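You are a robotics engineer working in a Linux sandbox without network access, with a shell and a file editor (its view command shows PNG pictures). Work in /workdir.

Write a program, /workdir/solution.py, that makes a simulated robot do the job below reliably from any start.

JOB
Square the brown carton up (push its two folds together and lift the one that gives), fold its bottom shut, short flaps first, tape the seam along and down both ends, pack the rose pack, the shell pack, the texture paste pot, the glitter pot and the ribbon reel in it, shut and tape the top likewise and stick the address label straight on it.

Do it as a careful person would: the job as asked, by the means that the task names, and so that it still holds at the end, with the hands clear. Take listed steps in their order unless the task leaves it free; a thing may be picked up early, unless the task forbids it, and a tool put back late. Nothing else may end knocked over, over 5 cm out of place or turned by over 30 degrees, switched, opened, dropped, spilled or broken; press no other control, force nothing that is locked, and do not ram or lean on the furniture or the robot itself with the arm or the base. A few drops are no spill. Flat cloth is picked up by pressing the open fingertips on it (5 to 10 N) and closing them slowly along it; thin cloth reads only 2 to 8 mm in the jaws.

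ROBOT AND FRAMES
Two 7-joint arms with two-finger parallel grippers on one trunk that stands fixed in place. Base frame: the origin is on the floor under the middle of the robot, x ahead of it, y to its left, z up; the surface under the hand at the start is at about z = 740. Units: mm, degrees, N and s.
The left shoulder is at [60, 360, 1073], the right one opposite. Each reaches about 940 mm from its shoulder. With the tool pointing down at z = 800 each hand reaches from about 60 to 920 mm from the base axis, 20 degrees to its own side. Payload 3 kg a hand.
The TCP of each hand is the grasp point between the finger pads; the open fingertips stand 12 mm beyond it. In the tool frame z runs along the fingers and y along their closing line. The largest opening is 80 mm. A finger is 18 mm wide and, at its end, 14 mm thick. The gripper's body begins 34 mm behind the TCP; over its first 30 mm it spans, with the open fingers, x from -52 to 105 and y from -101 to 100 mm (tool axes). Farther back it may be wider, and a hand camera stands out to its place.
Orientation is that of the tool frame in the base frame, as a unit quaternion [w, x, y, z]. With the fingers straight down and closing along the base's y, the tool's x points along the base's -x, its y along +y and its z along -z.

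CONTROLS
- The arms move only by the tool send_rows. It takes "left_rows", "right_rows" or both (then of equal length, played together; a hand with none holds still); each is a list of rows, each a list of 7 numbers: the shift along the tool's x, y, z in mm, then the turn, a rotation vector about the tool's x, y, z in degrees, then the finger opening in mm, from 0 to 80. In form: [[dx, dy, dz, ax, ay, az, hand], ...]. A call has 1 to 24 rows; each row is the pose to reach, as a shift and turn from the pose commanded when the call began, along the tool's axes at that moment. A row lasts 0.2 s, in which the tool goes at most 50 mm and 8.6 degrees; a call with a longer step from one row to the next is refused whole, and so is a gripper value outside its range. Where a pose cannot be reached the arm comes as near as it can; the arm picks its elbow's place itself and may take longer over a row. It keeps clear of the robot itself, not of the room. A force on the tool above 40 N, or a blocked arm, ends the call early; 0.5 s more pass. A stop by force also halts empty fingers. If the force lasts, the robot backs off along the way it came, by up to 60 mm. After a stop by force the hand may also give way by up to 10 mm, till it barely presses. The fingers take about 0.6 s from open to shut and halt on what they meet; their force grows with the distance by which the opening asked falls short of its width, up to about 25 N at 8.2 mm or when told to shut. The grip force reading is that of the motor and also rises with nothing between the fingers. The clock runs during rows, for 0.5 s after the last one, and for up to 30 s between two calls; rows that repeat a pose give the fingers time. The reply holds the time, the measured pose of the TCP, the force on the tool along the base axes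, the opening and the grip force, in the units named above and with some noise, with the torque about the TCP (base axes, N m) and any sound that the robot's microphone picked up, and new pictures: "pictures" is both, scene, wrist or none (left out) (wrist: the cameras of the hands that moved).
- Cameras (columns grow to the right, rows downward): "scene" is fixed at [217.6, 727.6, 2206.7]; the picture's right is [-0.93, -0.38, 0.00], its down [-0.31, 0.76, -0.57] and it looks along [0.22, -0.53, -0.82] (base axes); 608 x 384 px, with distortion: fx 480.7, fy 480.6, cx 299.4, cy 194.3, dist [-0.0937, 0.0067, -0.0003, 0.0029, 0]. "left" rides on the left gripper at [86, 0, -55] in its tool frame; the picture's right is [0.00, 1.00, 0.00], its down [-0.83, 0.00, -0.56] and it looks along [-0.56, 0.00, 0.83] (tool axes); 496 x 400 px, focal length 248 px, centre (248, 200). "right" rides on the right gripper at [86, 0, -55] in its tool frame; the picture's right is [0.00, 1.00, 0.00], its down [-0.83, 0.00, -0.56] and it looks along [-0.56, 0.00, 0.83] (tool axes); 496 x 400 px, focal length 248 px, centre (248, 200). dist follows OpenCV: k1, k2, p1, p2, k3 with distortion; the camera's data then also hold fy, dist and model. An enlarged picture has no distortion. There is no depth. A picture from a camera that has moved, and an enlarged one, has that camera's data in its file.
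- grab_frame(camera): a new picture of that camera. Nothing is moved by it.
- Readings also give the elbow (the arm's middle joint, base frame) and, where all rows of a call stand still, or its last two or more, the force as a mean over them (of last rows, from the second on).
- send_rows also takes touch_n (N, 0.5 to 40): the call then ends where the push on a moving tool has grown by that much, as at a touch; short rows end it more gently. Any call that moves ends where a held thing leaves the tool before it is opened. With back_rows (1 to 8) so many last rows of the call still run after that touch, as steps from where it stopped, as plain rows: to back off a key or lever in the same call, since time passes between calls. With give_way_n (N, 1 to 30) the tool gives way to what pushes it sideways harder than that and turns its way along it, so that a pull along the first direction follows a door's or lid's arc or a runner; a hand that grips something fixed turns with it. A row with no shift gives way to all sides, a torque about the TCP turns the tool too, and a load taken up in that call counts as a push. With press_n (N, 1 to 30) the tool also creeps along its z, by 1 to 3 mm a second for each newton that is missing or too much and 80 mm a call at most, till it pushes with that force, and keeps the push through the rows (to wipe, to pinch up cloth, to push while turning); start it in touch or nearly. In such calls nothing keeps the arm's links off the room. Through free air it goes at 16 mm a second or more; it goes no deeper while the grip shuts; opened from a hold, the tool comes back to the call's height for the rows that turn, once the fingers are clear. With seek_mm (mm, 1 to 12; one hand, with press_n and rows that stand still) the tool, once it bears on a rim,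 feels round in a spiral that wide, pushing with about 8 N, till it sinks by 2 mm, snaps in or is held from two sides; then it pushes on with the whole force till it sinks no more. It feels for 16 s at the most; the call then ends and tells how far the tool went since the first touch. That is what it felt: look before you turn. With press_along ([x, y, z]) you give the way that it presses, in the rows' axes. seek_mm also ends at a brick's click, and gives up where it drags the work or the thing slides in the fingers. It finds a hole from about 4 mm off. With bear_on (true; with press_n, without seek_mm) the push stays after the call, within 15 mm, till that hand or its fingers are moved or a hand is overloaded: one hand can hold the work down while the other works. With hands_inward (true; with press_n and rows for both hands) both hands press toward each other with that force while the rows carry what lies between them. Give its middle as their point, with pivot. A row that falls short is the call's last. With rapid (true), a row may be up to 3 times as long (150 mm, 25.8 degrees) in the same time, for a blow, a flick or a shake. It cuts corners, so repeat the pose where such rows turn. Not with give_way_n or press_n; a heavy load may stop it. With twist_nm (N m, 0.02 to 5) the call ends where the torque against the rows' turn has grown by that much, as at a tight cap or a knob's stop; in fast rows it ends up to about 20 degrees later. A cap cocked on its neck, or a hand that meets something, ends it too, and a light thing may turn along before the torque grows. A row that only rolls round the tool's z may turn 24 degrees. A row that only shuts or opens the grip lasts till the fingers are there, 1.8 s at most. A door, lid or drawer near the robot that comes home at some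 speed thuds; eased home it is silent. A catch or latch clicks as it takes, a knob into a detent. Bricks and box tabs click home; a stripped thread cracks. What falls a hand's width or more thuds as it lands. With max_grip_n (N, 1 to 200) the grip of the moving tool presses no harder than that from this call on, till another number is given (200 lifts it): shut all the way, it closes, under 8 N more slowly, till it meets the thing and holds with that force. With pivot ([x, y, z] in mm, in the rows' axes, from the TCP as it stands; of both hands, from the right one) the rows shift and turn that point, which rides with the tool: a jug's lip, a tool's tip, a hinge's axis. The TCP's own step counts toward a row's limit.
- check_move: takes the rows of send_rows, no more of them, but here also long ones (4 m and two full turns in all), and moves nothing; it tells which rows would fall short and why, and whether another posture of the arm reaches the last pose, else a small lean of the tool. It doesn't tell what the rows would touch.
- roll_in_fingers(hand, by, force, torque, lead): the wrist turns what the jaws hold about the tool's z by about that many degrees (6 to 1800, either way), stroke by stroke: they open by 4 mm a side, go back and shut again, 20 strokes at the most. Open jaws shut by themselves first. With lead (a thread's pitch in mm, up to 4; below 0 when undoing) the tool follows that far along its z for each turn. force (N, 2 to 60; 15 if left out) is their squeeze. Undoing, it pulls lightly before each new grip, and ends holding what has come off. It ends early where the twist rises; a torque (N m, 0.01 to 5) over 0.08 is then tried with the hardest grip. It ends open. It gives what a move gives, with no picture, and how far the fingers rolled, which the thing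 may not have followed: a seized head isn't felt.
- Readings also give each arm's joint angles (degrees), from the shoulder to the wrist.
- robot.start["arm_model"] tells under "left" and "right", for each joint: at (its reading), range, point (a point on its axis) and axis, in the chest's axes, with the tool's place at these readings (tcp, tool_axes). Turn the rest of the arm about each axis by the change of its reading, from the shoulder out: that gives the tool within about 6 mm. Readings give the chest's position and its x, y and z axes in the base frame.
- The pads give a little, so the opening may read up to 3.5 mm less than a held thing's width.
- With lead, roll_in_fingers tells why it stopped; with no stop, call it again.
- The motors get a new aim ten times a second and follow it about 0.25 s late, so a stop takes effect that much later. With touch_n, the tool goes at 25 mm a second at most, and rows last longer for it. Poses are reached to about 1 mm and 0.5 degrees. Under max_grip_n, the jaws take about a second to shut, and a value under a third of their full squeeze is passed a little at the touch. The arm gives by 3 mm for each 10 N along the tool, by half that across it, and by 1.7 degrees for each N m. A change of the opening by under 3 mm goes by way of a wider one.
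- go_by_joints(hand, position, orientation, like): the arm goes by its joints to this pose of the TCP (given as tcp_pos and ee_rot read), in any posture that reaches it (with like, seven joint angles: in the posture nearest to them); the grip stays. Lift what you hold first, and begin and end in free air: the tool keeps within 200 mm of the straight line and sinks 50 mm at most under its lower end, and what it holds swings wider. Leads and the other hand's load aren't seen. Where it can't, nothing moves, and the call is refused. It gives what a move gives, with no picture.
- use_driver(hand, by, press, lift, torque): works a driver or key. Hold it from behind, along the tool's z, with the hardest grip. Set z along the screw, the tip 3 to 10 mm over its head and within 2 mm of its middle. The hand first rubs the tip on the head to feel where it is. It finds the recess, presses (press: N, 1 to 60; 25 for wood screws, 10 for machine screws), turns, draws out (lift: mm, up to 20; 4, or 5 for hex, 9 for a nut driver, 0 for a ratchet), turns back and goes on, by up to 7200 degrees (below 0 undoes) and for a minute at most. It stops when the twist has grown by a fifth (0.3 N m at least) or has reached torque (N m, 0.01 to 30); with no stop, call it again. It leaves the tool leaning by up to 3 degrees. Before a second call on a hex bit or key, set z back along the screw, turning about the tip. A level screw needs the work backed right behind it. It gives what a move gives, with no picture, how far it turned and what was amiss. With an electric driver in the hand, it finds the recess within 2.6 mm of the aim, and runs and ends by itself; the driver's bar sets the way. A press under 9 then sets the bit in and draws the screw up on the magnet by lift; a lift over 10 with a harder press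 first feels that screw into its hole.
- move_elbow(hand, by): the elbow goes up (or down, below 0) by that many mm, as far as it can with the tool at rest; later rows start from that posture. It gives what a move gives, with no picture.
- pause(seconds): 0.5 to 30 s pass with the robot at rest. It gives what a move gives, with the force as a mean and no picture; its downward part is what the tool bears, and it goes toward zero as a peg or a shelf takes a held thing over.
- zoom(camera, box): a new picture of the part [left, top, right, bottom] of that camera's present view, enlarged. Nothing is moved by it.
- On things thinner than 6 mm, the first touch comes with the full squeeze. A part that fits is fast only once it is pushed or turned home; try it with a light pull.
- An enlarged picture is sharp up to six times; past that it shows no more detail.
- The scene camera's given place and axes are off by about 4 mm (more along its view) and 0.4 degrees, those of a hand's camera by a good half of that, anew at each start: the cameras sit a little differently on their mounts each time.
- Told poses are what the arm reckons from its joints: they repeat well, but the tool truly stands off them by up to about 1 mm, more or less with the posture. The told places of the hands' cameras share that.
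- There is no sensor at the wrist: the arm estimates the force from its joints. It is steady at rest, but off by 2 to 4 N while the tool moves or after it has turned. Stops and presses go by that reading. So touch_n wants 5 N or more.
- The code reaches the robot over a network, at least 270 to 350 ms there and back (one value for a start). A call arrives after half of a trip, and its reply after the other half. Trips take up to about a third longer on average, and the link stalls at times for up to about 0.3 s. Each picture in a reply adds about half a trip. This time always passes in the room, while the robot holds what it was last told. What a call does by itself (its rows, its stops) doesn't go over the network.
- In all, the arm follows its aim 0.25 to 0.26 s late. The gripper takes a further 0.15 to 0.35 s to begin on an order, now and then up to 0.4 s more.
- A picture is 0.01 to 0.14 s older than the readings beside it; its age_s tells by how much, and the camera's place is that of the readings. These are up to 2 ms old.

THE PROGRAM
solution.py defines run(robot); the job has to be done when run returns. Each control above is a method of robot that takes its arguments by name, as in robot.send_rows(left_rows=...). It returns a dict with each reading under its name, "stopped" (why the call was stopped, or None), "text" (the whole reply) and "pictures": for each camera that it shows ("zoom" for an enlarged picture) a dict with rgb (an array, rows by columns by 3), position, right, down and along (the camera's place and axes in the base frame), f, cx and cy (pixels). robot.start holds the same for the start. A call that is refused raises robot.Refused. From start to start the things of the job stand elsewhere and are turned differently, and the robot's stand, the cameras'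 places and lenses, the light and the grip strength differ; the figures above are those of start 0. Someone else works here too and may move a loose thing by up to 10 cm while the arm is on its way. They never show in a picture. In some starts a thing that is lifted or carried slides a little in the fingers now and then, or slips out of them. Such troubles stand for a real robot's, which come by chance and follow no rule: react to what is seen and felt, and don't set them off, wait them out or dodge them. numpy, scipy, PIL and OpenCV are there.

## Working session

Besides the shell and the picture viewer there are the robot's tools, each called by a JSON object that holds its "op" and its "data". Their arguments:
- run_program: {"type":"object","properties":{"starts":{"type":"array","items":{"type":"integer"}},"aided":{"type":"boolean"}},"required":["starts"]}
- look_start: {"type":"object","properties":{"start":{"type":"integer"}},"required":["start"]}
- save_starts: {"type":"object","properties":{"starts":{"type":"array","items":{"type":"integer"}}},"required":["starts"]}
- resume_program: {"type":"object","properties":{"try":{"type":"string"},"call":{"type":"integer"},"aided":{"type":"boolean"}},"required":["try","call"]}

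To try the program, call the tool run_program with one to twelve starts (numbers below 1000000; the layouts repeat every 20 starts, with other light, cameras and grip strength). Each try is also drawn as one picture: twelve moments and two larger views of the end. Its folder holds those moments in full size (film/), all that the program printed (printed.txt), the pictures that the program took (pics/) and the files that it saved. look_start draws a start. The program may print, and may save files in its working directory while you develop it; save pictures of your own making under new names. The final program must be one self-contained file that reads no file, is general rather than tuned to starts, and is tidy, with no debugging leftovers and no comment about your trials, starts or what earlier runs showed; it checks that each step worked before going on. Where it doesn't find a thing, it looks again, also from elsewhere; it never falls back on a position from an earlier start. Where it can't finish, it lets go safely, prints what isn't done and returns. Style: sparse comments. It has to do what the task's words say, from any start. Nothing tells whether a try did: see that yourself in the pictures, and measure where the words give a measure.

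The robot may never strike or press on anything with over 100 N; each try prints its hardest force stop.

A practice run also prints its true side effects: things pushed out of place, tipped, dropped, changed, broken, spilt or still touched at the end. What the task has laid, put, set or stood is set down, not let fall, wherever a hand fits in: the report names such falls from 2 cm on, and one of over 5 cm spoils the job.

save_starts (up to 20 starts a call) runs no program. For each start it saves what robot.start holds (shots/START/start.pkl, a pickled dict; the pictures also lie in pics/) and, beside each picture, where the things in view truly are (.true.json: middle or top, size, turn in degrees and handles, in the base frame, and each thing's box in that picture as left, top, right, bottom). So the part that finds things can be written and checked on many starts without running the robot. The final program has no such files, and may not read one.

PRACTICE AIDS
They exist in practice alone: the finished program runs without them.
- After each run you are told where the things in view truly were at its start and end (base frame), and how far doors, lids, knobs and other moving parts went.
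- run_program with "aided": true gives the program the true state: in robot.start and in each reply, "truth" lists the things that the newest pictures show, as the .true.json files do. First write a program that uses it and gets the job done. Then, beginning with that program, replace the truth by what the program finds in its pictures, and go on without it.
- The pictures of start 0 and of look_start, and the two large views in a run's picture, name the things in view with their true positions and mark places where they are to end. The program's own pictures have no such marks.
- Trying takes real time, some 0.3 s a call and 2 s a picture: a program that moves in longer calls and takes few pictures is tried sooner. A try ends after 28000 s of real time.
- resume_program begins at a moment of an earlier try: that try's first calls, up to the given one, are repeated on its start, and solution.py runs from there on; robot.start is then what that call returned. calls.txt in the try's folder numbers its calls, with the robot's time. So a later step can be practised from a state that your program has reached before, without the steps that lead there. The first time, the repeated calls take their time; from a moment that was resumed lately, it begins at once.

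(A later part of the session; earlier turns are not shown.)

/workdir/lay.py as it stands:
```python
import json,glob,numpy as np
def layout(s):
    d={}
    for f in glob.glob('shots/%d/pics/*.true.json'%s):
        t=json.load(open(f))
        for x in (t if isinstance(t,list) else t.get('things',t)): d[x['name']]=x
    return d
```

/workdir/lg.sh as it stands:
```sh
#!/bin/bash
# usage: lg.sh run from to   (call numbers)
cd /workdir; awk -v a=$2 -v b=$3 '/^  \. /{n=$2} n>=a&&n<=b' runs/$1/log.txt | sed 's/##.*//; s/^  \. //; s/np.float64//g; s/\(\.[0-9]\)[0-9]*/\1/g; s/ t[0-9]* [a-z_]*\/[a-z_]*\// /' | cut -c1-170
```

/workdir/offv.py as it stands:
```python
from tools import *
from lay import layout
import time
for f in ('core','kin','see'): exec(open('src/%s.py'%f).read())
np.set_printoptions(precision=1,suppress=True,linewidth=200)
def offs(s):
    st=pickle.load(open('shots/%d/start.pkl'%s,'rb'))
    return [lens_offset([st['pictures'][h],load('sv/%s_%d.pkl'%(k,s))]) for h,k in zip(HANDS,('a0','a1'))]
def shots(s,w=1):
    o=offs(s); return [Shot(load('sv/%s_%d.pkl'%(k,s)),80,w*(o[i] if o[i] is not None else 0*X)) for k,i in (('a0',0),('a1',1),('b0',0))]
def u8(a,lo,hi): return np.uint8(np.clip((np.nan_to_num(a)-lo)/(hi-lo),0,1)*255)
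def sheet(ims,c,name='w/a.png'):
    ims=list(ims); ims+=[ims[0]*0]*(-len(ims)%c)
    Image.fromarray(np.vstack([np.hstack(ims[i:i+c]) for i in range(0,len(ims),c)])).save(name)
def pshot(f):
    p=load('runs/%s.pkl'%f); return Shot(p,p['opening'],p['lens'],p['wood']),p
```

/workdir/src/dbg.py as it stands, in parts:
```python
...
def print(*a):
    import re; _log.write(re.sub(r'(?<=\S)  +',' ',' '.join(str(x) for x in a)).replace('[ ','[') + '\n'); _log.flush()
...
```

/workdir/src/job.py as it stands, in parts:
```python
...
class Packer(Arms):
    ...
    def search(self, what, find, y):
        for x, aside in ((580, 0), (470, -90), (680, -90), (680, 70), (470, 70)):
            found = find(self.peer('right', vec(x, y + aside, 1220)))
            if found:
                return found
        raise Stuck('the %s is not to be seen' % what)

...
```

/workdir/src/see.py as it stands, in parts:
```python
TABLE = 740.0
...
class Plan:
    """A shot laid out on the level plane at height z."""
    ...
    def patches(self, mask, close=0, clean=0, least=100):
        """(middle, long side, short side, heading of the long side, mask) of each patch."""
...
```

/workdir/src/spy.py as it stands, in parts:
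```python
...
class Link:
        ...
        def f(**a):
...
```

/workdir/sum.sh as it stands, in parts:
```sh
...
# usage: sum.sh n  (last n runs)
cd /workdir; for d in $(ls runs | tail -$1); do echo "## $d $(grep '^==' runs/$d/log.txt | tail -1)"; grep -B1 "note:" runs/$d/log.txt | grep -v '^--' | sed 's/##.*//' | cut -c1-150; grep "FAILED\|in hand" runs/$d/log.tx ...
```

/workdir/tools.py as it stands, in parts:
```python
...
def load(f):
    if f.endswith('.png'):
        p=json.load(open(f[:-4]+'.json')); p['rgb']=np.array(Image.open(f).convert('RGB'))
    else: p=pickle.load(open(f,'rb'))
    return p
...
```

```bash
cd /workdir; for d in runs/094*; do echo "## $d"; grep "DROP\|PICK\|FAILED\|moved\|^== \(rose\|shell\|paste\|glitter\|reel\|lift\|fold2\|tape2\)\|note:" $d/log.txt | grep -v "moved teal" | sed 's/np.float64//g; s/texture //; s/^ *//' | cut -c1-150; done
```

```text
## runs/094_start340
PICK rose pack [580.1 126.9 776. ] None -1.6 right 50 [0.07, 0.37, -0.93]
DROP rose pack 7 13
moved rose pack [578. 127. 761.] -> [459. -82. 765.] -64.0 90 [740.0, 790.0]
PICK rose pack [462.3 -82.8 793. ] side -11.6 right 30 [0.23, -0.48, -0.85]
moved rose pack [459. -82. 765.] -> [493. -296. 791.] 13.0 90 [747.0, 835.0]
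== rose t=595.2
PICK shell pack [558.2 9. 772. ] None -1.9 right 45 [-0.05, -0.57, -0.82]
DROP shell pack 10 11
moved shell pack [556. 9. 759.] -> [597. -284. 760.] -157.0 0 [747.0, 773.0]
== shell t=690.6
PICK paste pot [671.9 129.9 786. ] None -4.6 right 52 [0.15, -0.09, -0.98]
DROP paste pot 5 14
moved paste pot [670. 129. 766.] -> [616. -160. 760.] 55.0 180 [740.0, 780.0]
PICK paste pot [618.3 -154.1 786. ] None -12.1 right 52 [-0.09, -0.15, -0.98]
note: stopped in row 8 (right hand): the force on the tool passed its limit at 46 N (the readings are from after the stop); the commanded pose is now 
moved rose pack [493. -297. 791.] -> [452. -327. 772.] -7.0 90 [747.0, 797.0]
moved shell pack [597. -284. 760.] -> [555. -347. 760.] 173.0 0 [747.0, 773.0]
PICK paste pot [615.9 -160.6 786. ] None -13.5 right 52 [-0.0, -0.17, -0.98]
moved paste pot [616. -160. 760.] -> [558. -403. 777.] 140.0 150 [742.0, 813.0]
== paste t=890.3
PICK glitter pot [657.9 52.2 784. ] None -4.8 right 38 [0.15, 0.09, -0.98]
DROP glitter pot 8 18
moved glitter pot [655. 51. 765.] -> [556. -177. 759.] -25.0 0 [740.0, 778.0]
PICK glitter pot [556.4 -177.5 784. ] None -6.8 right 38 [-0.09, -0.15, -0.98]
moved glitter pot [556. -177. 759.] -> [447. -382. 766.] -90.0 0 [747.0, 785.0]
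== glitter t=1000.0
PICK ribbon reel [641.8 -27.4 772. ] None -1.1 right 52 [-0.12, 0.0, -0.99]
DROP ribbon reel 7 22
moved ribbon reel [640. -28. 759.] -> [582. -169. 753.] -34.0 0 [740.0, 766.0]
PICK ribbon reel [581.3 -170.1 772. ] None -1.9 right 52 [0.06, 0.11, -0.99]
moved ribbon reel [582. -169. 753.] -> [495. -386. 758.] -100.0 4 [743.0, 773.0]
== reel t=1104.5
== lift t=1140.1
moved paste pot [559. -403. 777.] -> [554. -404. 767.] 132.0 180 [747.0, 787.0]
moved glitter pot [449. -383. 766.] -> [445. -382. 766.] -91.0 0 [747.0, 785.0]
moved ribbon reel [496. -387. 758.] -> [492. -388. 758.] -102.0 4 [743.0, 773.0]
note: left hand out of reach, approached as far as the arm can: row 16 (row 16: the arm is stretched; short by 7.0 mm and 1.0 degrees)
FAILED fold2 Short('a pose is out of reach') fold:968/ready:179/move:152/path:149/play:123
## runs/094_start342
PICK rose pack [525.5 188.5 776. ] None -0.3 right 50 [0.09, 0.36, -0.93]
DROP rose pack 4 14
PICK rose pack [480.9 -71.5 776. ] None -2.8 right 50 [-0.09, -0.39, -0.92]
note: stopped in row 8 (right hand): the held thing left the tool; the commanded pose is now the measured one
moved rose pack [526. 189. 761.] -> [490. -105. 755.] 80.0 180 [740.0, 770.0]
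PICK rose pack [489. -106.4 776. ] None -2.3 right 50 [-0.06, -0.37, -0.93]
moved rose pack [490. -105. 755.] -> [512. -314. 762.] -172.0 180 [747.0, 777.0]
== rose t=625.6
PICK shell pack [495.5 72.3 772. ] None -1.1 right 45 [0.14, 0.56, -0.82]
note: stopped in row 8 (right hand): the held thing left the tool; the commanded pose is now the measured one
moved shell pack [496. 73. 759.] -> [492. 60. 759.] -113.0 0 [746.0, 772.0]
PICK shell pack [491.2 59.2 772. ] None -1.7 right 45 [0.22, 0.53, -0.82]
DROP shell pack 2 17
moved shell pack [492. 60. 759.] -> [504. -7. 757.] -95.0 6 [740.0, 774.0]
PICK shell pack [503. -8.7 772. ] None -2.5 right 45 [0.05, 0.57, -0.82]
moved shell pack [504. -7. 757.] -> [602. -305. 760.] 10.0 0 [747.0, 773.0]
moved ribbon reel [579. 32. 759.] -> [535. 101. 759.] -108.0 0 [746.0, 772.0]
== shell t=778.4
PICK paste pot [618. 184.8 786. ] None -6.2 right 52 [0.12, -0.12, -0.98]
note: stopped in row 8 (right hand): the held thing left the tool; the commanded pose is now the measured one
moved paste pot [618. 186. 766.] -> [620. 190. 766.] -110.0 0 [746.0, 786.0]
PICK paste pot [619.9 189.4 786. ] None -5.4 right 52 [-0.04, 0.17, -0.98]
DROP paste pot 6 17
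moved paste pot [620. 190. 766.] -> [615. -53. 760.] -153.0 0 [740.0, 780.0]
PICK paste pot [613.1 -53.8 786. ] None -8.6 right 52 [0.12, -0.12, -0.98]
moved paste pot [615. -53. 760.] -> [614. -304. 793.] -96.0 0 [773.0, 813.0]
== paste t=943.6
PICK glitter pot [598. 107.8 784. ] None -5.2 right 38 [0.17, 0.04, -0.98]
note: stopped in row 7 (right hand): the held thing left the tool; the commanded pose is now the measured one
moved glitter pot [598. 109. 765.] -> [594. 114. 765.] -100.0 0 [746.0, 784.0]
PICK glitter pot [593.1 113.3 784. ] None -2.6 right 38 [0.17, 0.04, -0.98]
DROP glitter pot 8 22
moved glitter pot [594. 114. 765.] -> [565. -69. 759.] -26.0 0 [740.0, 778.0]
PICK glitter pot [565.8 -69.3 784. ] None -4.5 right 38 [-0.12, -0.12, -0.98]
moved glitter pot [565. -69. 759.] -> [504. -325. 796.] -56.0 0 [777.0, 815.0]
== glitter t=1107.1
PICK ribbon reel [535.1 99.8 772. ] None -4.3 right 52 [0.0, 0.12, -0.99]
DROP ribbon reel 7 14
moved ribbon reel [535. 101. 759.] -> [541. -154. 753.] -156.0 0 [740.0, 766.0]
PICK ribbon reel [540.6 -154.5 772. ] None -3.5 right 52 [0.03, 0.12, -0.99]
moved rose pack [511. -314. 762.] -> [506. -327. 762.] -176.0 178 [746.0, 779.0]
moved shell pack [601. -305. 760.] -> [597. -320. 760.] 3.0 0 [747.0, 773.0]
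moved paste pot [613. -304. 793.] -> [603. -276. 773.] -173.0 88 [737.0, 808.0]
moved glitter pot [504. -325. 796.] -> [495. -282. 766.] -1.0 88 [741.0, 790.0]
moved ribbon reel [541. -154. 753.] -> [555. -312. 788.] 141.0 6 [772.0, 805.0]
== reel t=1216.5
moved rose pack [506. -327. 762.] -> [510. -347. 763.] -175.0 176 [745.0, 781.0]
moved shell pack [597. -320. 760.] -> [600. -340. 760.] 3.0 0 [747.0, 773.0]
moved paste pot [603. -276. 773.] -> [607. -296. 773.] -173.0 88 [737.0, 808.0]
moved glitter pot [495. -282. 766.] -> [500. -303. 766.] 1.0 88 [740.0, 792.0]
moved ribbon reel [555. -312. 788.] -> [559. -331. 788.] 141.0 4 [772.0, 803.0]
== lift t=1250.7
moved rose pack [513. -349. 763.] -> [508. -349. 763.] -175.0 176 [745.0, 780.0]
moved glitter pot [502. -306. 766.] -> [498. -305. 765.] 2.0 88 [740.0, 791.0]
note: stopped in row 19 (right hand): the force on the tool passed its limit at 40 N (the readings are from after the stop); the commanded pose is now
moved rose pack [508. -349. 763.] -> [508. -311. 763.] -176.0 176 [745.0, 780.0]
moved shell pack [599. -340. 760.] -> [599. -304. 760.] 3.0 0 [747.0, 773.0]
moved paste pot [605. -297. 773.] -> [604. -261. 773.] -173.0 88 [737.0, 809.0]
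moved glitter pot [498. -305. 765.] -> [498. -267. 766.] 1.0 88 [740.0, 792.0]
moved ribbon reel [557. -332. 788.] -> [557. -295. 788.] 141.0 4 [772.0, 803.0]
== fold2 t=1336.0
moved rose pack [508. -311. 763.] -> [538. -257. 762.] 156.0 178 [746.0, 779.0]
moved shell pack [598. -304. 760.] -> [622. -295. 760.] -26.0 0 [747.0, 773.0]
moved paste pot [604. -261. 773.] -> [648. -261. 773.] 157.0 88 [737.0, 808.0]
moved glitter pot [498. -267. 766.] -> [557. -217. 766.] -26.0 88 [739.0, 793.0]
moved ribbon reel [557. -295. 788.] -> [588. -267. 788.] 112.0 5 [772.0, 805.0]
moved rose pack [538. -257. 762.] -> [602. -256. 762.] 131.0 178 [746.0, 779.0]
moved shell pack [622. -294. 760.] -> [663. -326. 760.] -50.0 0 [747.0, 773.0]
moved paste pot [648. -259. 773.] -> [700. -303. 773.] 132.0 88 [736.0, 809.0]
moved glitter pot [557. -217. 766.] -> [639. -231. 765.] -50.0 88 [740.0, 791.0]
moved ribbon reel [588. -267. 788.] -> [643. -286. 788.] 88.0 5 [772.0, 804.0]
note: left hand out of reach, approached as far as the arm can: row 9 (row 9: the arm is stretched; short by 14.0 mm and 6.0 degrees)
FAILED tape2 Short('a pose is out of reach') tape:1028/use_gun:1046/roll_tape:1094/path:149/play:123
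## runs/094_start345
PICK rose pack [539.6 110.6 776. ] None -0.4 right 50 [0.02, -0.37, -0.93]
DROP rose pack 9 14
moved rose pack [539. 110. 761.] -> [495. -258. 772.] -167.0 90 [747.0, 797.0]
PICK rose pack [398.4 417.2 776. ] None -8.0 left 50 [-0.37, 0.0, -0.93]
PICK rose pack [398.4 417.3 776. ] None -5.0 left 50 [-0.37, 0.0, -0.93]
PICK rose pack [398.3 417.5 776. ] None -10.1 left 50 [-0.37, 0.02, -0.93]
PICK rose pack [397.4 417.9 776. ] None -9.3 left 50 [-0.37, 0.01, -0.93]
PICK rose pack [398.4 417.3 776. ] None -7.0 left 50 [-0.37, 0.0, -0.93]
PICK rose pack [399.3 419.5 776. ] None -3.0 left 50 [-0.37, 0.0, -0.93]
FAILED rose Stuck('the rose pack could not be packed') pack:1301
PICK shell pack [533.9 230.7 772. ] None -2.9 left 45 [0.03, -0.57, -0.82]
DROP shell pack 9 17
moved shell pack [532. 230. 759.] -> [566. -63. 753.] 71.0 0 [740.0, 766.0]
PICK shell pack [566.7 -62.4 772. ] None -3.4 right 45 [-0.07, -0.58, -0.81]
PICK shell pack [568.5 -62.8 772. ] None -3.1 right 45 [-0.07, -0.58, -0.81]
moved shell pack [568. -63. 753.] -> [592. -225. 760.] 15.0 0 [747.0, 773.0]
== shell t=883.3
PICK paste pot [450.7 86.4 786. ] None -2.9 left 52 [-0.12, -0.12, -0.98]
DROP paste pot 18 19
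moved paste pot [450. 86. 766.] -> [593. -284. 773.] -168.0 88 [736.0, 810.0]
== paste t=977.8
PICK glitter pot [446.8 166.4 784. ] None -3.9 right 38 [-0.09, -0.15, -0.98]
moved glitter pot [446. 166. 765.] -> [451. 92. 765.] 98.0 0 [746.0, 784.0]
PICK glitter pot [452.3 92.8 784. ] None -2.7 right 38 [-0.0, -0.17, -0.98]
DROP glitter pot 5 12
moved glitter pot [451. 92. 765.] -> [473. -113. 759.] 50.0 0 [740.0, 778.0]
FAILED glitter Stuck('the glitter pot is not to be seen') pack:1289/take:1237/find:1160
PICK ribbon reel [442.5 245.8 772. ] None -0.3 left 52 [0.0, 0.12, -0.99]
DROP ribbon reel 6 17
moved ribbon reel [441. 246. 759.] -> [481. -2. 753.] 56.0 0 [740.0, 766.0]
PICK ribbon reel [481.7 -1.8 772. ] None -4.8 left 52 [0.0, 0.12, -0.99]
moved ribbon reel [481. -2. 753.] -> [547. -244. 795.] -47.0 65 [757.0, 833.0]
== reel t=1197.6
== lift t=1231.9
moved rose pack [497. -260. 772.] -> [493. -261. 772.] -169.0 90 [747.0, 797.0]
moved paste pot [595. -283. 773.] -> [591. -285. 773.] -168.0 88 [736.0, 810.0]
moved ribbon reel [550. -243. 795.] -> [546. -244. 795.] -46.0 64 [757.0, 833.0]
moved rose pack [493. -261. 772.] -> [485. -265. 772.] -167.0 90 [747.0, 797.0]
moved shell pack [592. -225. 760.] -> [584. -226. 760.] 17.0 0 [747.0, 773.0]
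moved paste pot [591. -285. 773.] -> [585. -285. 773.] -166.0 88 [736.0, 810.0]
moved ribbon reel [546. -244. 795.] -> [538. -246. 794.] -43.0 63 [756.0, 832.0]
== fold2 t=1314.1
== tape2 t=1421.2
## runs/094_start347
note: stopped in row 16 (right hand): the held thing left the tool; the commanded pose is now the measured one
FAILED tape1 Stuck('the tape gun is not to be seen') tape:1028/use_gun:1044/take_gun:1006/search:734
## runs/094_start351
PICK rose pack [527.6 222.8 776. ] None -0.5 left 50 [0.01, 0.37, -0.93]
DROP rose pack 1 13
moved rose pack [527. 223. 761.] -> [519. 126. 787.] -93.0 0 [772.0, 802.0]
PICK rose pack [518.4 127.2 776. ] None -9.6 right 50 [-0.02, -0.37, -0.93]
PICK rose pack [518.4 127.3 776. ] None -10.6 right 50 [-0.02, -0.37, -0.93]
PICK rose pack [518.3 127.5 776. ] None -10.7 right 50 [-0.02, -0.37, -0.93]
PICK rose pack [518.7 127. 776. ] None -10.6 right 50 [-0.02, -0.37, -0.93]
PICK rose pack [518.4 127.3 776. ] None -10.0 right 50 [-0.02, -0.37, -0.93]
PICK rose pack [519.1 127.5 776. ] None -10.3 right 50 [-0.01, -0.25, -0.97]
FAILED rose Stuck('the rose pack could not be packed') pack:1301
PICK shell pack [530.3 50.5 813. ] end -12.0 left 45 [-0.0, -0.64, -0.77]
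moved rose pack [519. 126. 787.] -> [519. 119. 787.] -92.0 0 [772.0, 802.0]
PICK shell pack [530.6 49.4 813. ] end -13.0 left 45 [-0.0, -0.64, -0.77]
PICK shell pack [530.3 49.2 813. ] end -14.0 left 45 [-0.0, -0.64, -0.77]
PICK shell pack [530.1 49.5 813. ] end -12.0 left 45 [-0.0, -0.64, -0.77]
PICK shell pack [531. 49.4 813. ] end -12.0 left 45 [-0.0, -0.64, -0.77]
PICK shell pack [530.1 50.2 813. ] end -11.0 left 45 [-0.0, -0.64, -0.77]
PICK shell pack [530.1 49.7 813. ] end -11.0 left 45 [-0.0, -0.5, -0.87]
FAILED shell Stuck('the shell pack could not be packed') pack:1301
PICK paste pot [617.6 240.8 786. ] None -3.4 left 52 [0.12, -0.12, -0.98]
DROP paste pot 0 15
moved paste pot [617. 240. 766.] -> [630. 316. 766.] -160.0 88 [736.0, 795.0]
moved glitter pot [615. 160. 765.] -> [615. 152. 765.] -92.0 0 [746.0, 784.0]
PICK paste pot [630.3 315.3 795. ] side -3.8 left 40 [0.17, 0.02, -0.98]
moved paste pot [630. 316. 766.] -> [615. -171. 773.] -157.0 88 [743.0, 803.0]
== paste t=1250.3
PICK glitter pot [615.3 152.7 784. ] None -4.4 left 38 [0.04, -0.17, -0.98]
DROP glitter pot 3 13
moved glitter pot [615. 152. 765.] -> [575. 23. 759.] -125.0 0 [740.0, 778.0]
PICK glitter pot [575.6 22.9 784. ] None -7.4 left 38 [0.04, -0.17, -0.98]
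moved glitter pot [575. 23. 759.] -> [508. -202. 766.] 144.0 0 [747.0, 785.0]
== glitter t=1350.6
PICK ribbon reel [613.6 80.1 772. ] None -1.6 left 52 [-0.12, 0.0, -0.99]
DROP ribbon reel 21 22
moved ribbon reel [613. 80. 759.] -> [571. -195. 772.] 104.0 125 [740.0, 804.0]
== reel t=1441.0
== lift t=1477.3
moved paste pot [617. -168. 772.] -> [613. -170. 772.] -157.0 88 [742.0, 802.0]
moved glitter pot [510. -201. 766.] -> [506. -202. 766.] 144.0 0 [747.0, 785.0]
moved ribbon reel [573. -193. 772.] -> [569. -194. 772.] 104.0 125 [740.0, 803.0]
moved paste pot [613. -170. 772.] -> [603. -170. 772.] -156.0 88 [742.0, 802.0]
moved glitter pot [506. -202. 766.] -> [497. -206. 766.] 145.0 0 [747.0, 785.0]
moved ribbon reel [569. -194. 772.] -> [560. -196. 772.] 106.0 125 [740.0, 803.0]
== fold2 t=1560.7
note: stopped in row 13 (right hand): the held thing left the tool; the commanded pose is now the measured one
note: stopped in row 16 (right hand): the held thing left the tool; the commanded pose is now the measured one
FAILED tape2 Stuck('the tape gun is not to be seen') tape:1028/use_gun:1044/take_gun:1006/search:734
## runs/094_start356
PICK rose pack [543.4 140. 776. ] None -1.4 right 50 [0.16, 0.34, -0.93]
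DROP rose pack 1 11
moved rose pack [544. 139. 761.] -> [516. 48. 758.] 32.0 4 [740.0, 776.0]
PICK rose pack [514.7 48.1 776. ] None -0.5 right 50 [-0.32, -0.2, -0.93]
moved rose pack [516. 48. 758.] -> [509. -204. 762.] -166.0 0 [747.0, 777.0]
== rose t=581.0
PICK shell pack [593. 249. 772.] None -2.6 left 45 [-0.24, -0.52, -0.82]
DROP shell pack 5 16
moved shell pack [594. 248. 759.] -> [588. 72. 753.] 62.0 0 [740.0, 766.0]
PICK shell pack [587.2 73.3 772. ] None -1.4 left 45 [0.1, 0.18, -0.98]
moved shell pack [588. 72. 753.] -> [597. -184. 760.] -168.0 0 [747.0, 773.0]
== shell t=680.1
PICK paste pot [453.4 159. 786. ] None -4.8 left 52 [-0.12, -0.12, -0.98]
DROP paste pot 10 19
moved paste pot [454. 158. 766.] -> [536. 18. 766.] -171.0 88 [729.0, 803.0]
PICK paste pot [534.9 18.8 795. ] side -3.8 right 52 [0.03, -0.17, -0.98]
moved paste pot [536. 18. 766.] -> [608. -189. 799.] -79.0 88 [763.0, 834.0]
== paste t=777.8
PICK glitter pot [486.6 232.5 784. ] None -3.7 left 38 [-0.12, -0.12, -0.98]
moved glitter pot [487. 231. 765.] -> [493. 225. 765.] 68.0 0 [746.0, 784.0]
PICK glitter pot [492.9 227. 784. ] None -7.3 left 38 [-0.0, -0.17, -0.98]
DROP glitter pot 1 15
moved glitter pot [493. 225. 765.] -> [493. 163. 765.] 55.0 0 [746.0, 784.0]
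PICK glitter pot [492.8 164.3 784. ] None -7.4 left 38 [-0.0, -0.17, -0.98]
moved glitter pot [493. 163. 765.] -> [499. -205. 796.] -23.0 0 [777.0, 815.0]
== glitter t=899.7
PICK ribbon reel [519.3 305. 772. ] None -0.3 left 52 [0.0, 0.12, -0.99]
DROP ribbon reel 6 17
moved ribbon reel [520. 304. 759.] -> [519. 48. 753.] 30.0 0 [740.0, 766.0]
PICK ribbon reel [517.1 49.6 772. ] None -3.7 right 52 [0.06, 0.1, -0.99]
moved ribbon reel [519. 48. 753.] -> [550. -191. 790.] -18.0 8 [772.0, 807.0]
== reel t=999.7
== lift t=1034.1
moved rose pack [508. -203. 762.] -> [512. -204. 762.] -166.0 0 [747.0, 777.0]
moved paste pot [608. -190. 799.] -> [612. -189. 798.] -79.0 88 [763.0, 834.0]
== fold2 t=1117.1
note: left hand out of reach, approached as far as the arm can: row 1 (row 1: joint 6, 7 at its end (1 is at the shoulder); short by 32.0 mm and 0.0 d
note: left hand out of reach, approached as far as the arm can: row 1 (row 1: joint 6, 7 at its end (1 is at the shoulder); short by 36.0 mm and 0.0 d
== tape2 t=1436.6
```

```bash
cd /workdir; sed -n 373,470p src/job.py; ./lg.sh 094_start347 88 120; n=$(grep -n "== fold2" runs/094_start351/log.txt | cut -d: -f1); tail -n +$n runs/094_start351/log.txt | sed 's/##.*//; s/^  \. //; s/np.float64//g; s/\(\.[0-9]\)[0-9]*/\1/g' | grep -v "moved [rspg]" | cut -c1-140
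```

```text
    def take_gun(self):
        """Takes the gun by its handle with a finger against the roll, which keeps it from turning in the grip."""
        def handle(a, z, opening=None):
            return self.gun.at(a, -27, 29 + z), tool(-Z, -self.gun.a), opening

        for _ in range(6):
            self.rise('right', 1060)
            self.grip['right'] = 80
            self.ready('right', [handle(-73, 290), handle(-73, 0)], sway=12)
            self.move('right', *handle(-73, 150))
            self.gun = find_gun(self.shot('right')) or self.search('tape gun', find_gun, -540)
            if np.linalg.norm(self.pos('right') - handle(-73, 150)[0]) > 20:
                continue
            self.move('right', *handle(-73, 55, 56))
            if self.move('right', *handle(-73, 0), touch_n=12):
                continue
            self.move('right', *handle(-68, 0, 24.5), speed=20, hold=3)
            self.move('right', *handle(-55, 0), speed=15, hold=1)
            self.move('right', grip=0, hold=2, max_grip_n=FIRM)
            if 18 < self.width('right') < 26:
                self.gun_home = self.taken_at['right'] = self.gun_home or handle(-61, 0)[:2]
                self.path({'right': [handle(-55, z) for z in (3, 9, 18, 30, 48, 300)]}, speed=120)
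                return
            self.move('right', grip=56, hold=2)
        raise Stuck('the tape gun could not be taken up')

    def tape(self, level):
        for again in range(3):
            if again:
                self.ready('left', [self.press(level, *w) for w in ((-72, 0, 120, 40), (-72, 0, 0, 40), (0, 58, 0, 90))])
                self.path({'left': [self.press(level, -72, 0, z, 40) for z in (20, 0)]}, speed=80)
                self.bear('left', 18)
            self.use_gun(level)
            self.see_box(level + ON_BOTTOM, size=(201, 145, 2))
            if all(self.see_tape(level, end) for end in (-1, 1)):
                return
            self.park('right')
        raise Stuck('the tape does not stick')

    def see_tape(self, level, end):
        R = touch(Z, end * self.box.a, -10)[1]
        self.ready('right', [(self.box.at(end * 250, 0, 300 + 0.6 * level) - R @ LENS, R)])
        return is_taped(self.shot('right'), self.box.place(z=level + ON_BOTTOM), end)

    def use_gun(self, level):
        rolled = False
        for _ in range(4):
            with suppress(Slipped):
                self.take_gun()
                if not rolled:
                    away = self.roll_tape(level)
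                    rolled = True
                    self.move('left', *self.press(level, 0, 100, 130, 90))
                    self.park('left')
                    self.path({'right': away})
                return self.put_back('right')
        raise Stuck('the tape gun keeps slipping')

    def roll_tape(self, level):
        """Rolls the tape up the far end, along the seam and down the near end, cuts it, and tells the way back."""
        box, droop, out = self.box, 0, 0

        def roller(a, z, lean, b=0):
            head, back = box.a * sin(lean) - Z * cos(lean), box.a * cos(lean) + Z * sin(lean)
            R = tool(box.b * cos(droop) + head * sin(droop), -head)
            return box.at(a, b, level + z) - 166 * head + 32.5 * back - out * box.b, R, 0

        def roll(*ways, speed=50):
            self.path({'right': [roller(*w) for w in ways]}, speed=speed, spin=20, hold=2)
            return self.heard('rip')

        self.path({'right': [GUN_HIGH, roller(125, 255 - level, 30, -100), roller(135, 110, 0, -20)]}, hold=2)
        self.aim['right'] = self.pose('right')
        # At both ends the way lies inside the wall: the gun gives in the grip, and that sets the push.
        depth, steep = (np.interp(self.last['right_grip_force'], (20, 30), span) for span in ((19, 9), (70, 62)))
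        for _ in range(4):
            seen = gun_in_hand(self.shot('right'), *self.pose('right'))
            if not seen or seen[0] > 5:
                # The side of the carton pushes a drooped head straight.
                droop = 0
                roll((60, 110, 0, -175), (60, 25, 0, -175), speed=200)
                roll((60, 25, 0, -101))
                roll((60, 25, 0, -130), (60, 110, 0, -130), (135, 110, 0), speed=120)
                continue
            droop, out = seen
            roll((135, 80, 0), (128, -2, 0), speed=120)
            if roll((115 - depth, -2, 0), (115 - 1.4 * depth, 46, 0), speed=35):
                break
            roll((135, 46, 0), (135, 110, 0), speed=120)
            depth += 5
        else:
            raise Stuck('the tape does not take hold')
        roll((112, 56, 6), (110, 78, 22), (90, 78, 30))
        if not self.move('right', *roller(90, 52, 30), touch_n=7, speed=15):
            raise Stuck('the roller does not meet the flaps')
        self.aim['right'] = self.pose('right')
        top = self.pos('right')[2] - roller(90, 0, 30)[0][2]
        roll((90, top - 3, 30), (50, top - 4, 30))
88 t215 fold:978 | r [554 -273 1053] F[4 2 -1] w0.0 
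89 rise:707 | r [555 -273 1060] F[4 2 -1] w0.0 
90 ready:179 | r [600 -217 1068] F[-2 0 0] w79.9 
  p11 right fold/see_box/see_box
     f0.7 true [544. -221. 861.] az 11 up 1.0 th 88 B ERR [-0.4 -1.7] 0.4 skew -1.5
== fold1 t=220.7
92 ready:179 | r [529 -614 1058] F[-2 0 0] w79.9 
93 take_gun:1005 | r [528 -615 918] F[0 2 1] w79.9 
  p12 right tape/use_gun/take_gun
95 take_gun:1009 | r [525 -612 823] F[0 -1 2] w55.8 
96 take_gun:1010 | r [525 -613 768] F[0 1 -2] w55.8 
97 take_gun:1012 | r [529 -612 768] F[0 0 -2] w24.8 
98 take_gun:1013 | r [543 -610 768] F[-2 1 -2] w24.8 
99 take_gun:1014 | r [542 -610 768] F[-1 1 -2] w21.8 
100 take_gun:1017 | r [542 -609 1026] F[-2 1 -1] w0.0 heard: thud
   note: stopped in row 16 (right hand): the held thing left the tool; the commanded pose is now the measured one
101 rise:707 | r [543 -609 1058] F[0 2 -3] w0.0 
102 jump:162 JUMP | r [526 -612 1058] F[0 3 -1] w0.0 
103 take_gun:1005 | r [526 -611 919] F[0 1 -2] w79.9 
  p13 right tape/use_gun/take_gun
    moved teal tape gun [560. -588. 769.] -> [570. -661. 786.] 10.0 90 [706.0, 865.0]
105 rise:707 | r [526 -610 1060] F[-2 0 -2] w79.9 
106 ready:179 | r [637 -540 1136] F[-2 1 -2] w79.9 
  p14 right tape/use_gun/take_gun/search
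108 ready:179 | r [525 -630 1135] F[-2 0 -2] w79.9 
  p15 right tape/use_gun/take_gun/search
110 ready:179 | r [648 -629 1158] F[-1 2 -2] w79.9 
  p16 right tape/use_gun/take_gun/search
112 ready:179 | r [694 -470 1145] F[-1 3 -2] w79.9 
  p17 right tape/use_gun/take_gun/search
114 jump:162 JUMP | r [526 -470 1135] F[-1 2 -1] w79.9 
  p18 right tape/use_gun/take_gun/search
FAILED tape1 Stuck('the tape gun is not to be seen') tape:1028/use_gun:1044/take_gun:1006/search:734
      true [544. -221. 861.] az 11 up 1.0 th 88 B 
      true [544. -221. 861.] az 11 up 1.0 th 88 B 
      true [544. -221. 861.] az 11 up 1.0 th 88 B 
== fold2 t=1560.7
616 t1563 use_gun/take_gun/rise:707 | r [616 -190 1061] F[0 -1 0] w80.0 
617 t1566 take_gun/ready/jump:162 JUMP | r [651 -602 1059] F[1 0 1] w80.0 
618 t1568 tape/use_gun/take_gun:1005 | r [651 -603 919] F[0 0 0] w80.0 
  p129 right tape/use_gun/take_gun
620 t1571 tape/use_gun/take_gun:1009 | r [653 -604 824] F[0 0 0] w56.2 
621 t1574 tape/use_gun/take_gun:1010 | r [652 -604 769] F[0 -1 1] w56.2 
622 t1576 tape/use_gun/take_gun:1012 | r [658 -602 769] F[0 -1 0] w24.2 
623 t1578 tape/use_gun/take_gun:1013 | r [670 -598 769] F[-1 -1 1] w24.2 
624 t1580 tape/use_gun/take_gun:1014 | r [670 -598 769] F[-1 0 0] w21.8 
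625 t1583 tape/use_gun/take_gun:1017 | r [670 -598 970] F[0 0 2] w0.0 
   note: stopped in row 13 (right hand): the held thing left the tool; the commanded pose is now the measured one
626 t1585 use_gun/take_gun/rise:707 | r [670 -599 1057] F[0 1 0] w0.0 
627 t1586 use_gun/take_gun/ready:179 | r [654 -603 1057] F[0 -1 -1] w80.0 
628 t1588 tape/use_gun/take_gun:1005 | r [653 -602 918] F[0 0 0] w80.0 
  p130 right tape/use_gun/take_gun
    moved teal tape gun [684. -575. 769.] -> [673. -601. 769.] 14.0 0 [740.0, 798.0]
630 t1590 use_gun/take_gun/rise:707 | r [654 -602 1059] F[0 0 0] w80.0 
631 t1593 use_gun/take_gun/ready:179 | r [641 -626 1058] F[1 -1 0] w80.0 
632 t1595 tape/use_gun/take_gun:1005 | r [641 -625 919] F[0 0 0] w80.0 
  p131 right tape/use_gun/take_gun
634 t1598 tape/use_gun/take_gun:1009 | r [641 -625 823] F[-1 -1 0] w55.8 
635 t1601 tape/use_gun/take_gun:1010 | r [641 -625 769] F[1 0 1] w55.8 
636 t1603 tape/use_gun/take_gun:1012 | r [646 -625 769] F[0 1 0] w25.0 
637 t1605 tape/use_gun/take_gun:1013 | r [658 -621 768] F[0 0 0] w25.0 
638 t1607 tape/use_gun/take_gun:1014 | r [658 -621 768] F[0 0 1] w21.8 
639 t1611 tape/use_gun/take_gun:1017 | r [659 -621 1070] F[0 0 0] w0.0 heard: thud
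   note: stopped in row 16 (right hand): the held thing left the tool; the commanded pose is now the measured one
640 t1614 use_gun/take_gun/ready:179 | r [641 -626 1059] F[0 -1 0] w80.0 
641 t1615 tape/use_gun/take_gun:1005 | r [641 -626 919] F[1 0 2] w80.0 
  p132 right tape/use_gun/take_gun
    moved teal tape gun [673. -601. 769.] -> [678. -662. 767.] 44.0 176 [727.0, 808.0]
643 t1618 search/peer/rise:707 | r [640 -626 1060] F[0 0 1] w80.0 
644 t1620 search/peer/ready:179 | r [636 -540 1135] F[-1 0 1] w80.0 
  p133 right tape/use_gun/take_gun/search
646 t1622 search/peer/ready:179 | r [526 -631 1136] F[-1 -1 0] w80.0 
  p134 right tape/use_gun/take_gun/search
648 t1625 search/peer/ready:179 | r [647 -629 1158] F[1 0 1] w80.0 
  p135 right tape/use_gun/take_gun/search
650 t1628 search/peer/ready:179 | r [696 -470 1147] F[1 1 0] w80.0 
  p136 right tape/use_gun/take_gun/search
652 t1631 peer/ready/jump:162 JUMP | r [526 -470 1134] F[0 0 0] w80.0 
  p137 right tape/use_gun/take_gun/search
FAILED tape2 Stuck('the tape gun is not to be seen') tape:1028/use_gun:1044/take_gun:1006/search:734
      true [549. -194. 792.] az -167 up -1.0 th 88 kt=90 lt=90 rt=90 ft=90 
      true [549. -193. 792.] az -167 up -1.0 th 88 kt=90 lt=90 rt=90 ft=90 
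      true [549. -193. 792.] az -167 up -1.0 th 88 kt=90 lt=90 rt=90 ft=90 
```

```bash
cd /workdir; python3 - <<'E'
from offv import *
import glob
ims=[]
for r in ('094_start347','094_start351'):
    fs=sorted(glob.glob('runs/%s/p*.pkl'%r),key=lambda f:int(f.split('/p')[-1][:-4]))[-6:]
    ims+=[np.array(load(f)['rgb']) for f in (fs[0],fs[1],fs[2])]
    ims.append(cv2.resize(np.array(Image.open('runs/%s/f0scene.png'%r).convert('RGB')),(496,400)))
sheet(ims,4)
E
```

```text
(no output)
```

View /workdir/w/a.png

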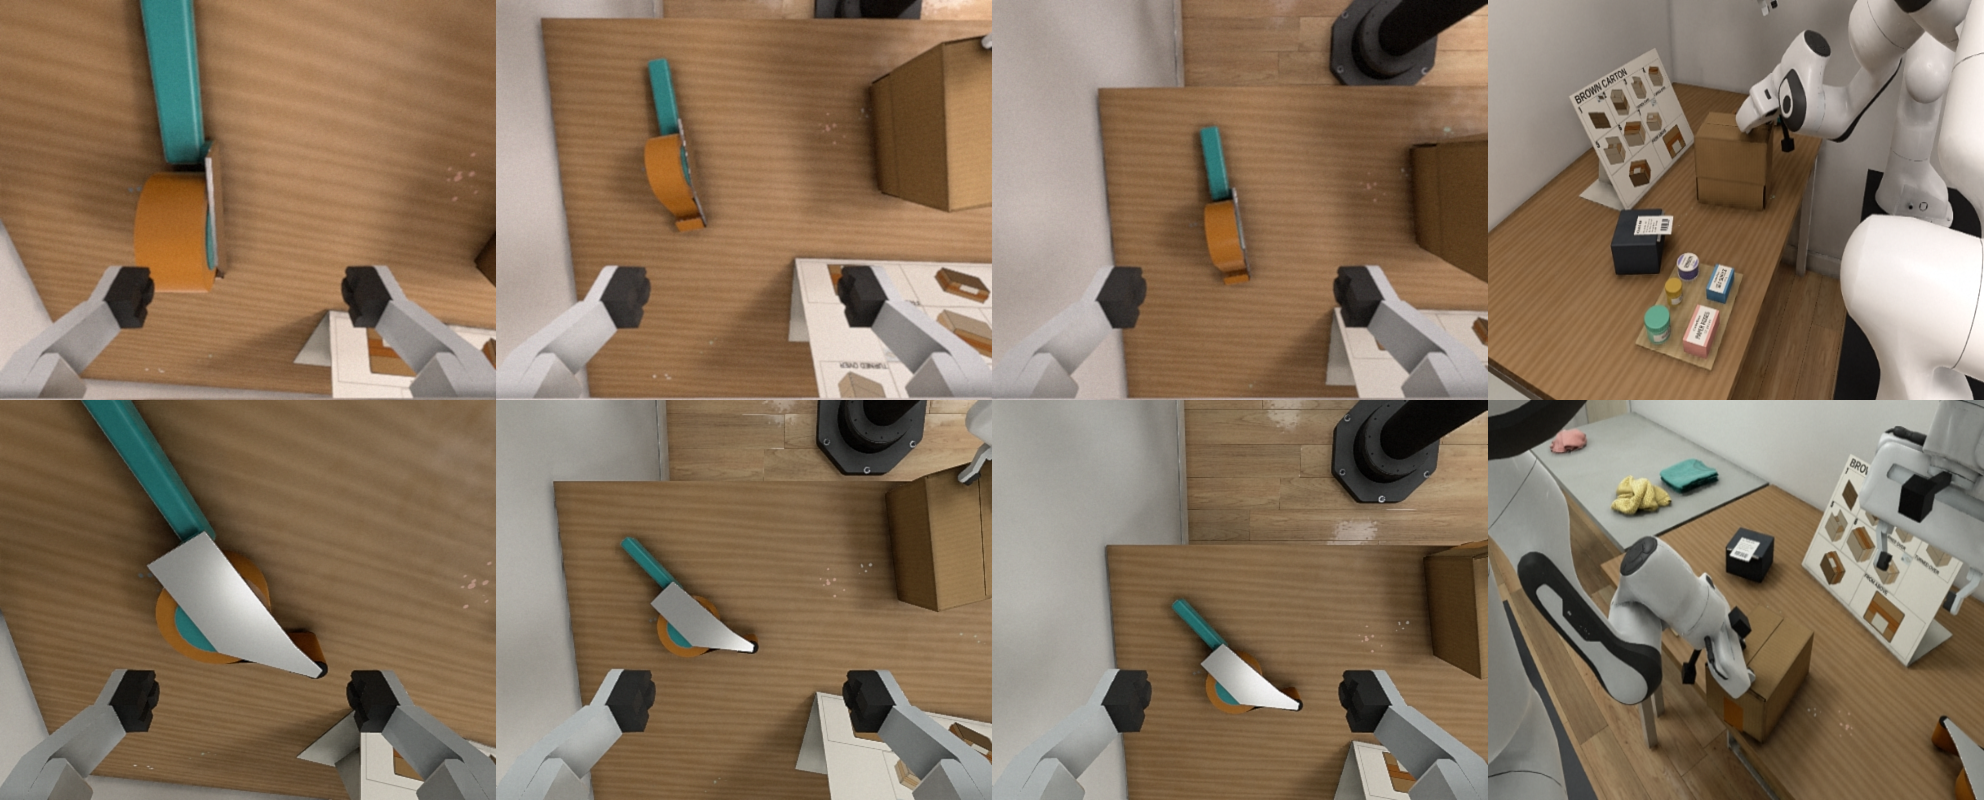

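```bash
cd /workdir; python3 - <<'E'
import glob,re,collections
n=collections.Counter()
for f in sorted(glob.glob('runs/*/log.txt')):
    L=open(f).read().split('\n')
    for k in ('tape1','rose','reel','tape2','label'): n[k]+=any(l.startswith('== '+k) for l in L)
    out=[]
    for i,l in enumerate(L):
        if 'left the tool' in l:
            m=re.search(r'([a-z_]+):\d+',L[i-1]); mv=next((x for x in L[i:i+40] if 'moved' in x),'')
            mv=re.sub(r'\[(\d+)\. (-?\d+)\. (\d+)\.\]',r'\1,\2,\3',mv.strip()[6:]); 
            out.append('%s: %s'%(m and m.group(1),mv[:mv.rfind('[')]))
    if out: print(f[5:-8],' | '.join(out))
print(n)
E
sed -n 470,490p src/job.py; sed -n 290,362p src/job.py
```

```text
010_start5 None: 
020_start5 None: 
061_start110 take_gun: teal tape gun 607,-586,769 -> 616,-593,769 -3.0 0 
062_start110 stow: glitter pot 567,53,765 -> 568,48,765 -88.0 0 
062_start115 take_gun: teal tape gun 506,-635,769 -> 520,-667,769 19.0 0 
068_start204 take: glitter pot 654,225,765 -> 750,154,758 -74.0 88 
079_start211 take_gun: teal tape gun 750,-169,1109 -> 745,-174,1042 96.0 91 
079_start218 stow: shell pack 651,124,759 -> 641,-266,760 8.0 0 
081_start219 take_gun: teal tape gun 544,-564,769 -> 548,-570,769 24.0 0 
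081_start220 take: shell pack 556,9,759 -> 558,28,759 -107.0 0 
082_start223 take: texture paste pot 588,-59,766 -> 611,-300,793 -146.0 0 
082_start226 take: shell pack 696,86,759 -> 699,81,759 77.0 0 
083_start238 take_gun: teal tape gun 767,-638,769 -> 776,-641,769 18.0 0 
094_start342 stow: rose pack 526,189,761 -> 490,-105,755 80.0 180  | take: shell pack 496,73,759 -> 492,60,759 -113.0 0  | take: texture paste pot 618,186,766 -> 620,190,766 -110.0 0  | take: glitter pot 598,109,765 -> 594,114,765 -100.0 0 
094_start347 take_gun: teal tape gun 560,-588,769 -> 570,-661,786 10.0 90 
094_start351 take_gun: teal tape gun 684,-575,769 -> 673,-601,769 14.0 0  | take_gun: teal tape gun 673,-601,769 -> 678,-662,767 44.0 176 
Counter({'tape1': 53, 'rose': 44, 'reel': 42, 'tape2': 40, 'label': 33})
        roll((90, top - 3, 30), (50, top - 4, 30))
        self.path({'left': [self.press(level, *w) for w in ((-72, 0, 25, 40), (-50, 55, 25, 65), (0, 58, 25, 90), (0, 58, 8, 90))]}, speed=100)
        self.bear('left', 18)
        roll((50, top - 5, 30), (-99, top - 8, 45), (-106, top - 3, 48), (-116, top - 2, 58), (-123, top - 16, steep))
        roll((-123, top - 18, steep), (-111, top - 18, steep), (-105, top - 58, steep), speed=25)
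        roll((-114, top - 58, 42), (-145, top - 52, 42), (-145, 130, 30), speed=100)
        return [roller(125, 255 - level, 30, -100), GUN_HIGH]

    def turn_over(self):
        box, goal = self.see_box(ON_FLAPS + ON_BOTTOM, size=(201, 145, 2)), self.station
        halfway = goal.place(deg=-12)
        self.tip_over(box.place(-15, 0, ON_FLAPS), halfway.place(z=118.5), 73.5, -30, 185)
        self.box = halfway.place(-33)
        box = self.see_box(207, size=(170, 145, 3))
        self.tip_over(box.place(9, 0, 103.5), goal.place(z=ON_BOTTOM + 24), 73.5, -60, 145)
        self.box = goal
        self.see_box(ON_BOTTOM + ON_FLAPS, (ON_BOTTOM + ON_FLAPS - 4,) * 2)

    def outside(self, h, level, deg, gap=0):
        """The shut fingers on the outside of a long flap that leans inward by deg."""
        side = SIDE[h] * self.box.b

    def carry(self, height):
        """Takes the open carton to the station by a long flap."""
        goal = self.station
        for _ in range(4):
            box = self.see_box(height, (height - 4,) * 2)
            by = wrap(goal.deg - box.deg - 25, 180) + 25
            if abs(by) < 5 and np.linalg.norm(box.mid - goal.mid) < 14:
                self.box = Place(box.mid, goal.deg - by, TABLE)
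                self.box.skew = box.skew
                return

            def pinch(t, z, opening=None):
                now = Place(box.mid + (goal.mid - box.mid) * t, goal.deg - by * (1 - t), TABLE)
                return now.at(0, -HALF_WIDE, height - 15 + z), tool(-Z, -now.a), opening

            self.ready('right', [pinch(0, 70), pinch(0, 0), pinch(0.5, 0), pinch(1, 0)])
            self.move('right', *pinch(0, 0, 60), speed=100)
            self.move('right', grip=0, hold=2)
            if self.width('right') > 1:
                self.path({'right': [pinch(t, 30) for t in np.linspace(0, 1, 5)] + [pinch(1, 0)]}, speed=100)
            self.move('right', grip=40, hold=2)
            self.box = goal
        raise Stuck('the carton does not stay in its place')

    def fold(self, level):
        """Folds the upper flaps of the carton, whose middle is at level, and leaves the left hand pressing them shut."""
        rim = level + ON_FLAPS
        for end in (1, -1):
            box = self.box
            hinge = heading(box.deg + 90 + box.skew)
            inward = -end * np.cross(hinge, Z)

            def edge(deg, z):
                return touch(box.at(end * HALF_LONG, 0, level + SHORT_HINGE + FLAP * cos(deg) + 1.75 * sin(deg) + z)
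                             - 35 * hinge + inward * (FLAP * sin(deg) - 5), -hinge, 0)

            self.grip['right'] = 0
            self.ready('right', [edge(0, 45), edge(90, 0)])
            self.move('right', *edge(0, 8), hold=2)
            self.move('right', *edge(0, -4.5), speed=25, hold=1)
            arc = (8, -4.5), (16, -4), (30, -2), (45, -1.5), (60, -1), (75, -1), (90, -1), (108, -1)
            self.path({'right': [edge(*w) for w in arc]}, speed=50, hold=1)
            self.path({'right': [edge(80, 3), edge(60, 3), edge(45, 3), edge(45, 70)]}, speed=150)
            self.see_box(rim, (rim - 4 if end > 0 else level + SHORT_HINGE, level + SHORT_HINGE))
        box = self.box

        def pin(z):
            return touch(box.at(0, 34, level + SHORT_HINGE + 1.75 + z), box.b, 15, 80)

        def push(h, deg, gap=0):
            return self.outside(h, level, deg, gap)

        self.ready('right', [(push('right', 0, 60)[0] + 130 * Z, push('right', 0)[1]), push('right', 0), push('right', 90)])
        self.move('right', *push('right', 0, 50))
        self.ready('left', [pin(115), pin(0), push('left', 0, 30), push('left', 85), self.press(level, -72, 0, 0, 40)])
        self.move('left', *pin(50))
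        self.move('left', *pin(-10), speed=60, hold=1)
        self.path({'right': [push('right', deg) for deg in range(-24, 90, 12)]}, speed=50, hold=1)
        self.path({'left': [pin(90), (pin(90)[0] + 110 * box.b, push('left', 0)[1], 0), push('left', 0, 50), push('left', -22)]})
        self.path({'left': [push('left', deg) for deg in range(-11, 90, 11)]}, speed=50, hold=1)
        self.path({'left': [push('left', 60, 3), push('left', 40, 5), self.press(level, -30, 40, 75, 70, 80),
                            self.press(level, -72, 12, 65, 40, 80)]}, speed=120)
        self.path({'left': [self.press(level, -72, 6, 30, 40, 80), self.press(level, -72, 0, 0, 40)]}, speed=50)
        self.bear('left', 18)
        self.move('right', *push('right', 80, 120))
        self.see_box(level + ON_BOTTOM, size=(201, 145, 2))

    def press(self, level, a, b, z, bearing, opening=60):
        """The left hand on the shut flaps, leaning toward the robot (bearing 0) or the left (90)."""
        return touch(self.box.at(a, b, level + ON_BOTTOM + z), heading(self.box.deg + 180 - bearing), 40, opening)

    def put_back(self, h):
```

```bash
cd /workdir; python3 - <<'E'
from offv import *
ims=[]
for f in ['094_start347/p%d'%i for i in (12,13,14,15,17)]+['094_start351/p%d'%i for i in (131,132,133,134,136)]:
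    sh,p=pshot(f); x=[x for x in p['truth'] if 'gun' in x['name']][0]
    plan=Plan(sh,TABLE+38,step=1.5); out=[]
    for mid,long,short,deg,m in plan.patches((plan.red < -0.6) & (plan.blue > 0.05), close=3, clean=4, least=1200):
        out.append((mid[:2].round().tolist(),round(long),round(short),round(m.sum()*2.25/long,1),round(deg)))
    print(f,sh.eye.round(),x['centre'],x['yaw'],out)
    c=np.array(x['centre']); plan=Plan(sh,TABLE+38,c-200,c+200,1.25)
    ims.append(np.dstack([u8(plan.red-plan.blue,-1,1),u8(plan.light,-1.5,1),255*np.uint8((plan.red-plan.blue>0.45))]))
print(x)
sheet(ims,5)
E
```

```text
094_start347/p12 [ 445. -631.  974.] [560.0, -588.0, 769.0] 10.0 [([606.0, -567.0], 76, 75, np.float64(61.2), 90), ([486.0, -618.0], 116, 21, np.float64(20.5), 10)]
094_start347/p13 [ 442. -626.  974.] [570.0, -661.0, 786.0] 10.0 [([491.0, -671.0], 110, 36, np.float64(31.7), 10)]Traceback (most recent call last):
  File "<stdin>", line 4, in <module>
IndexError: list index out of range
```

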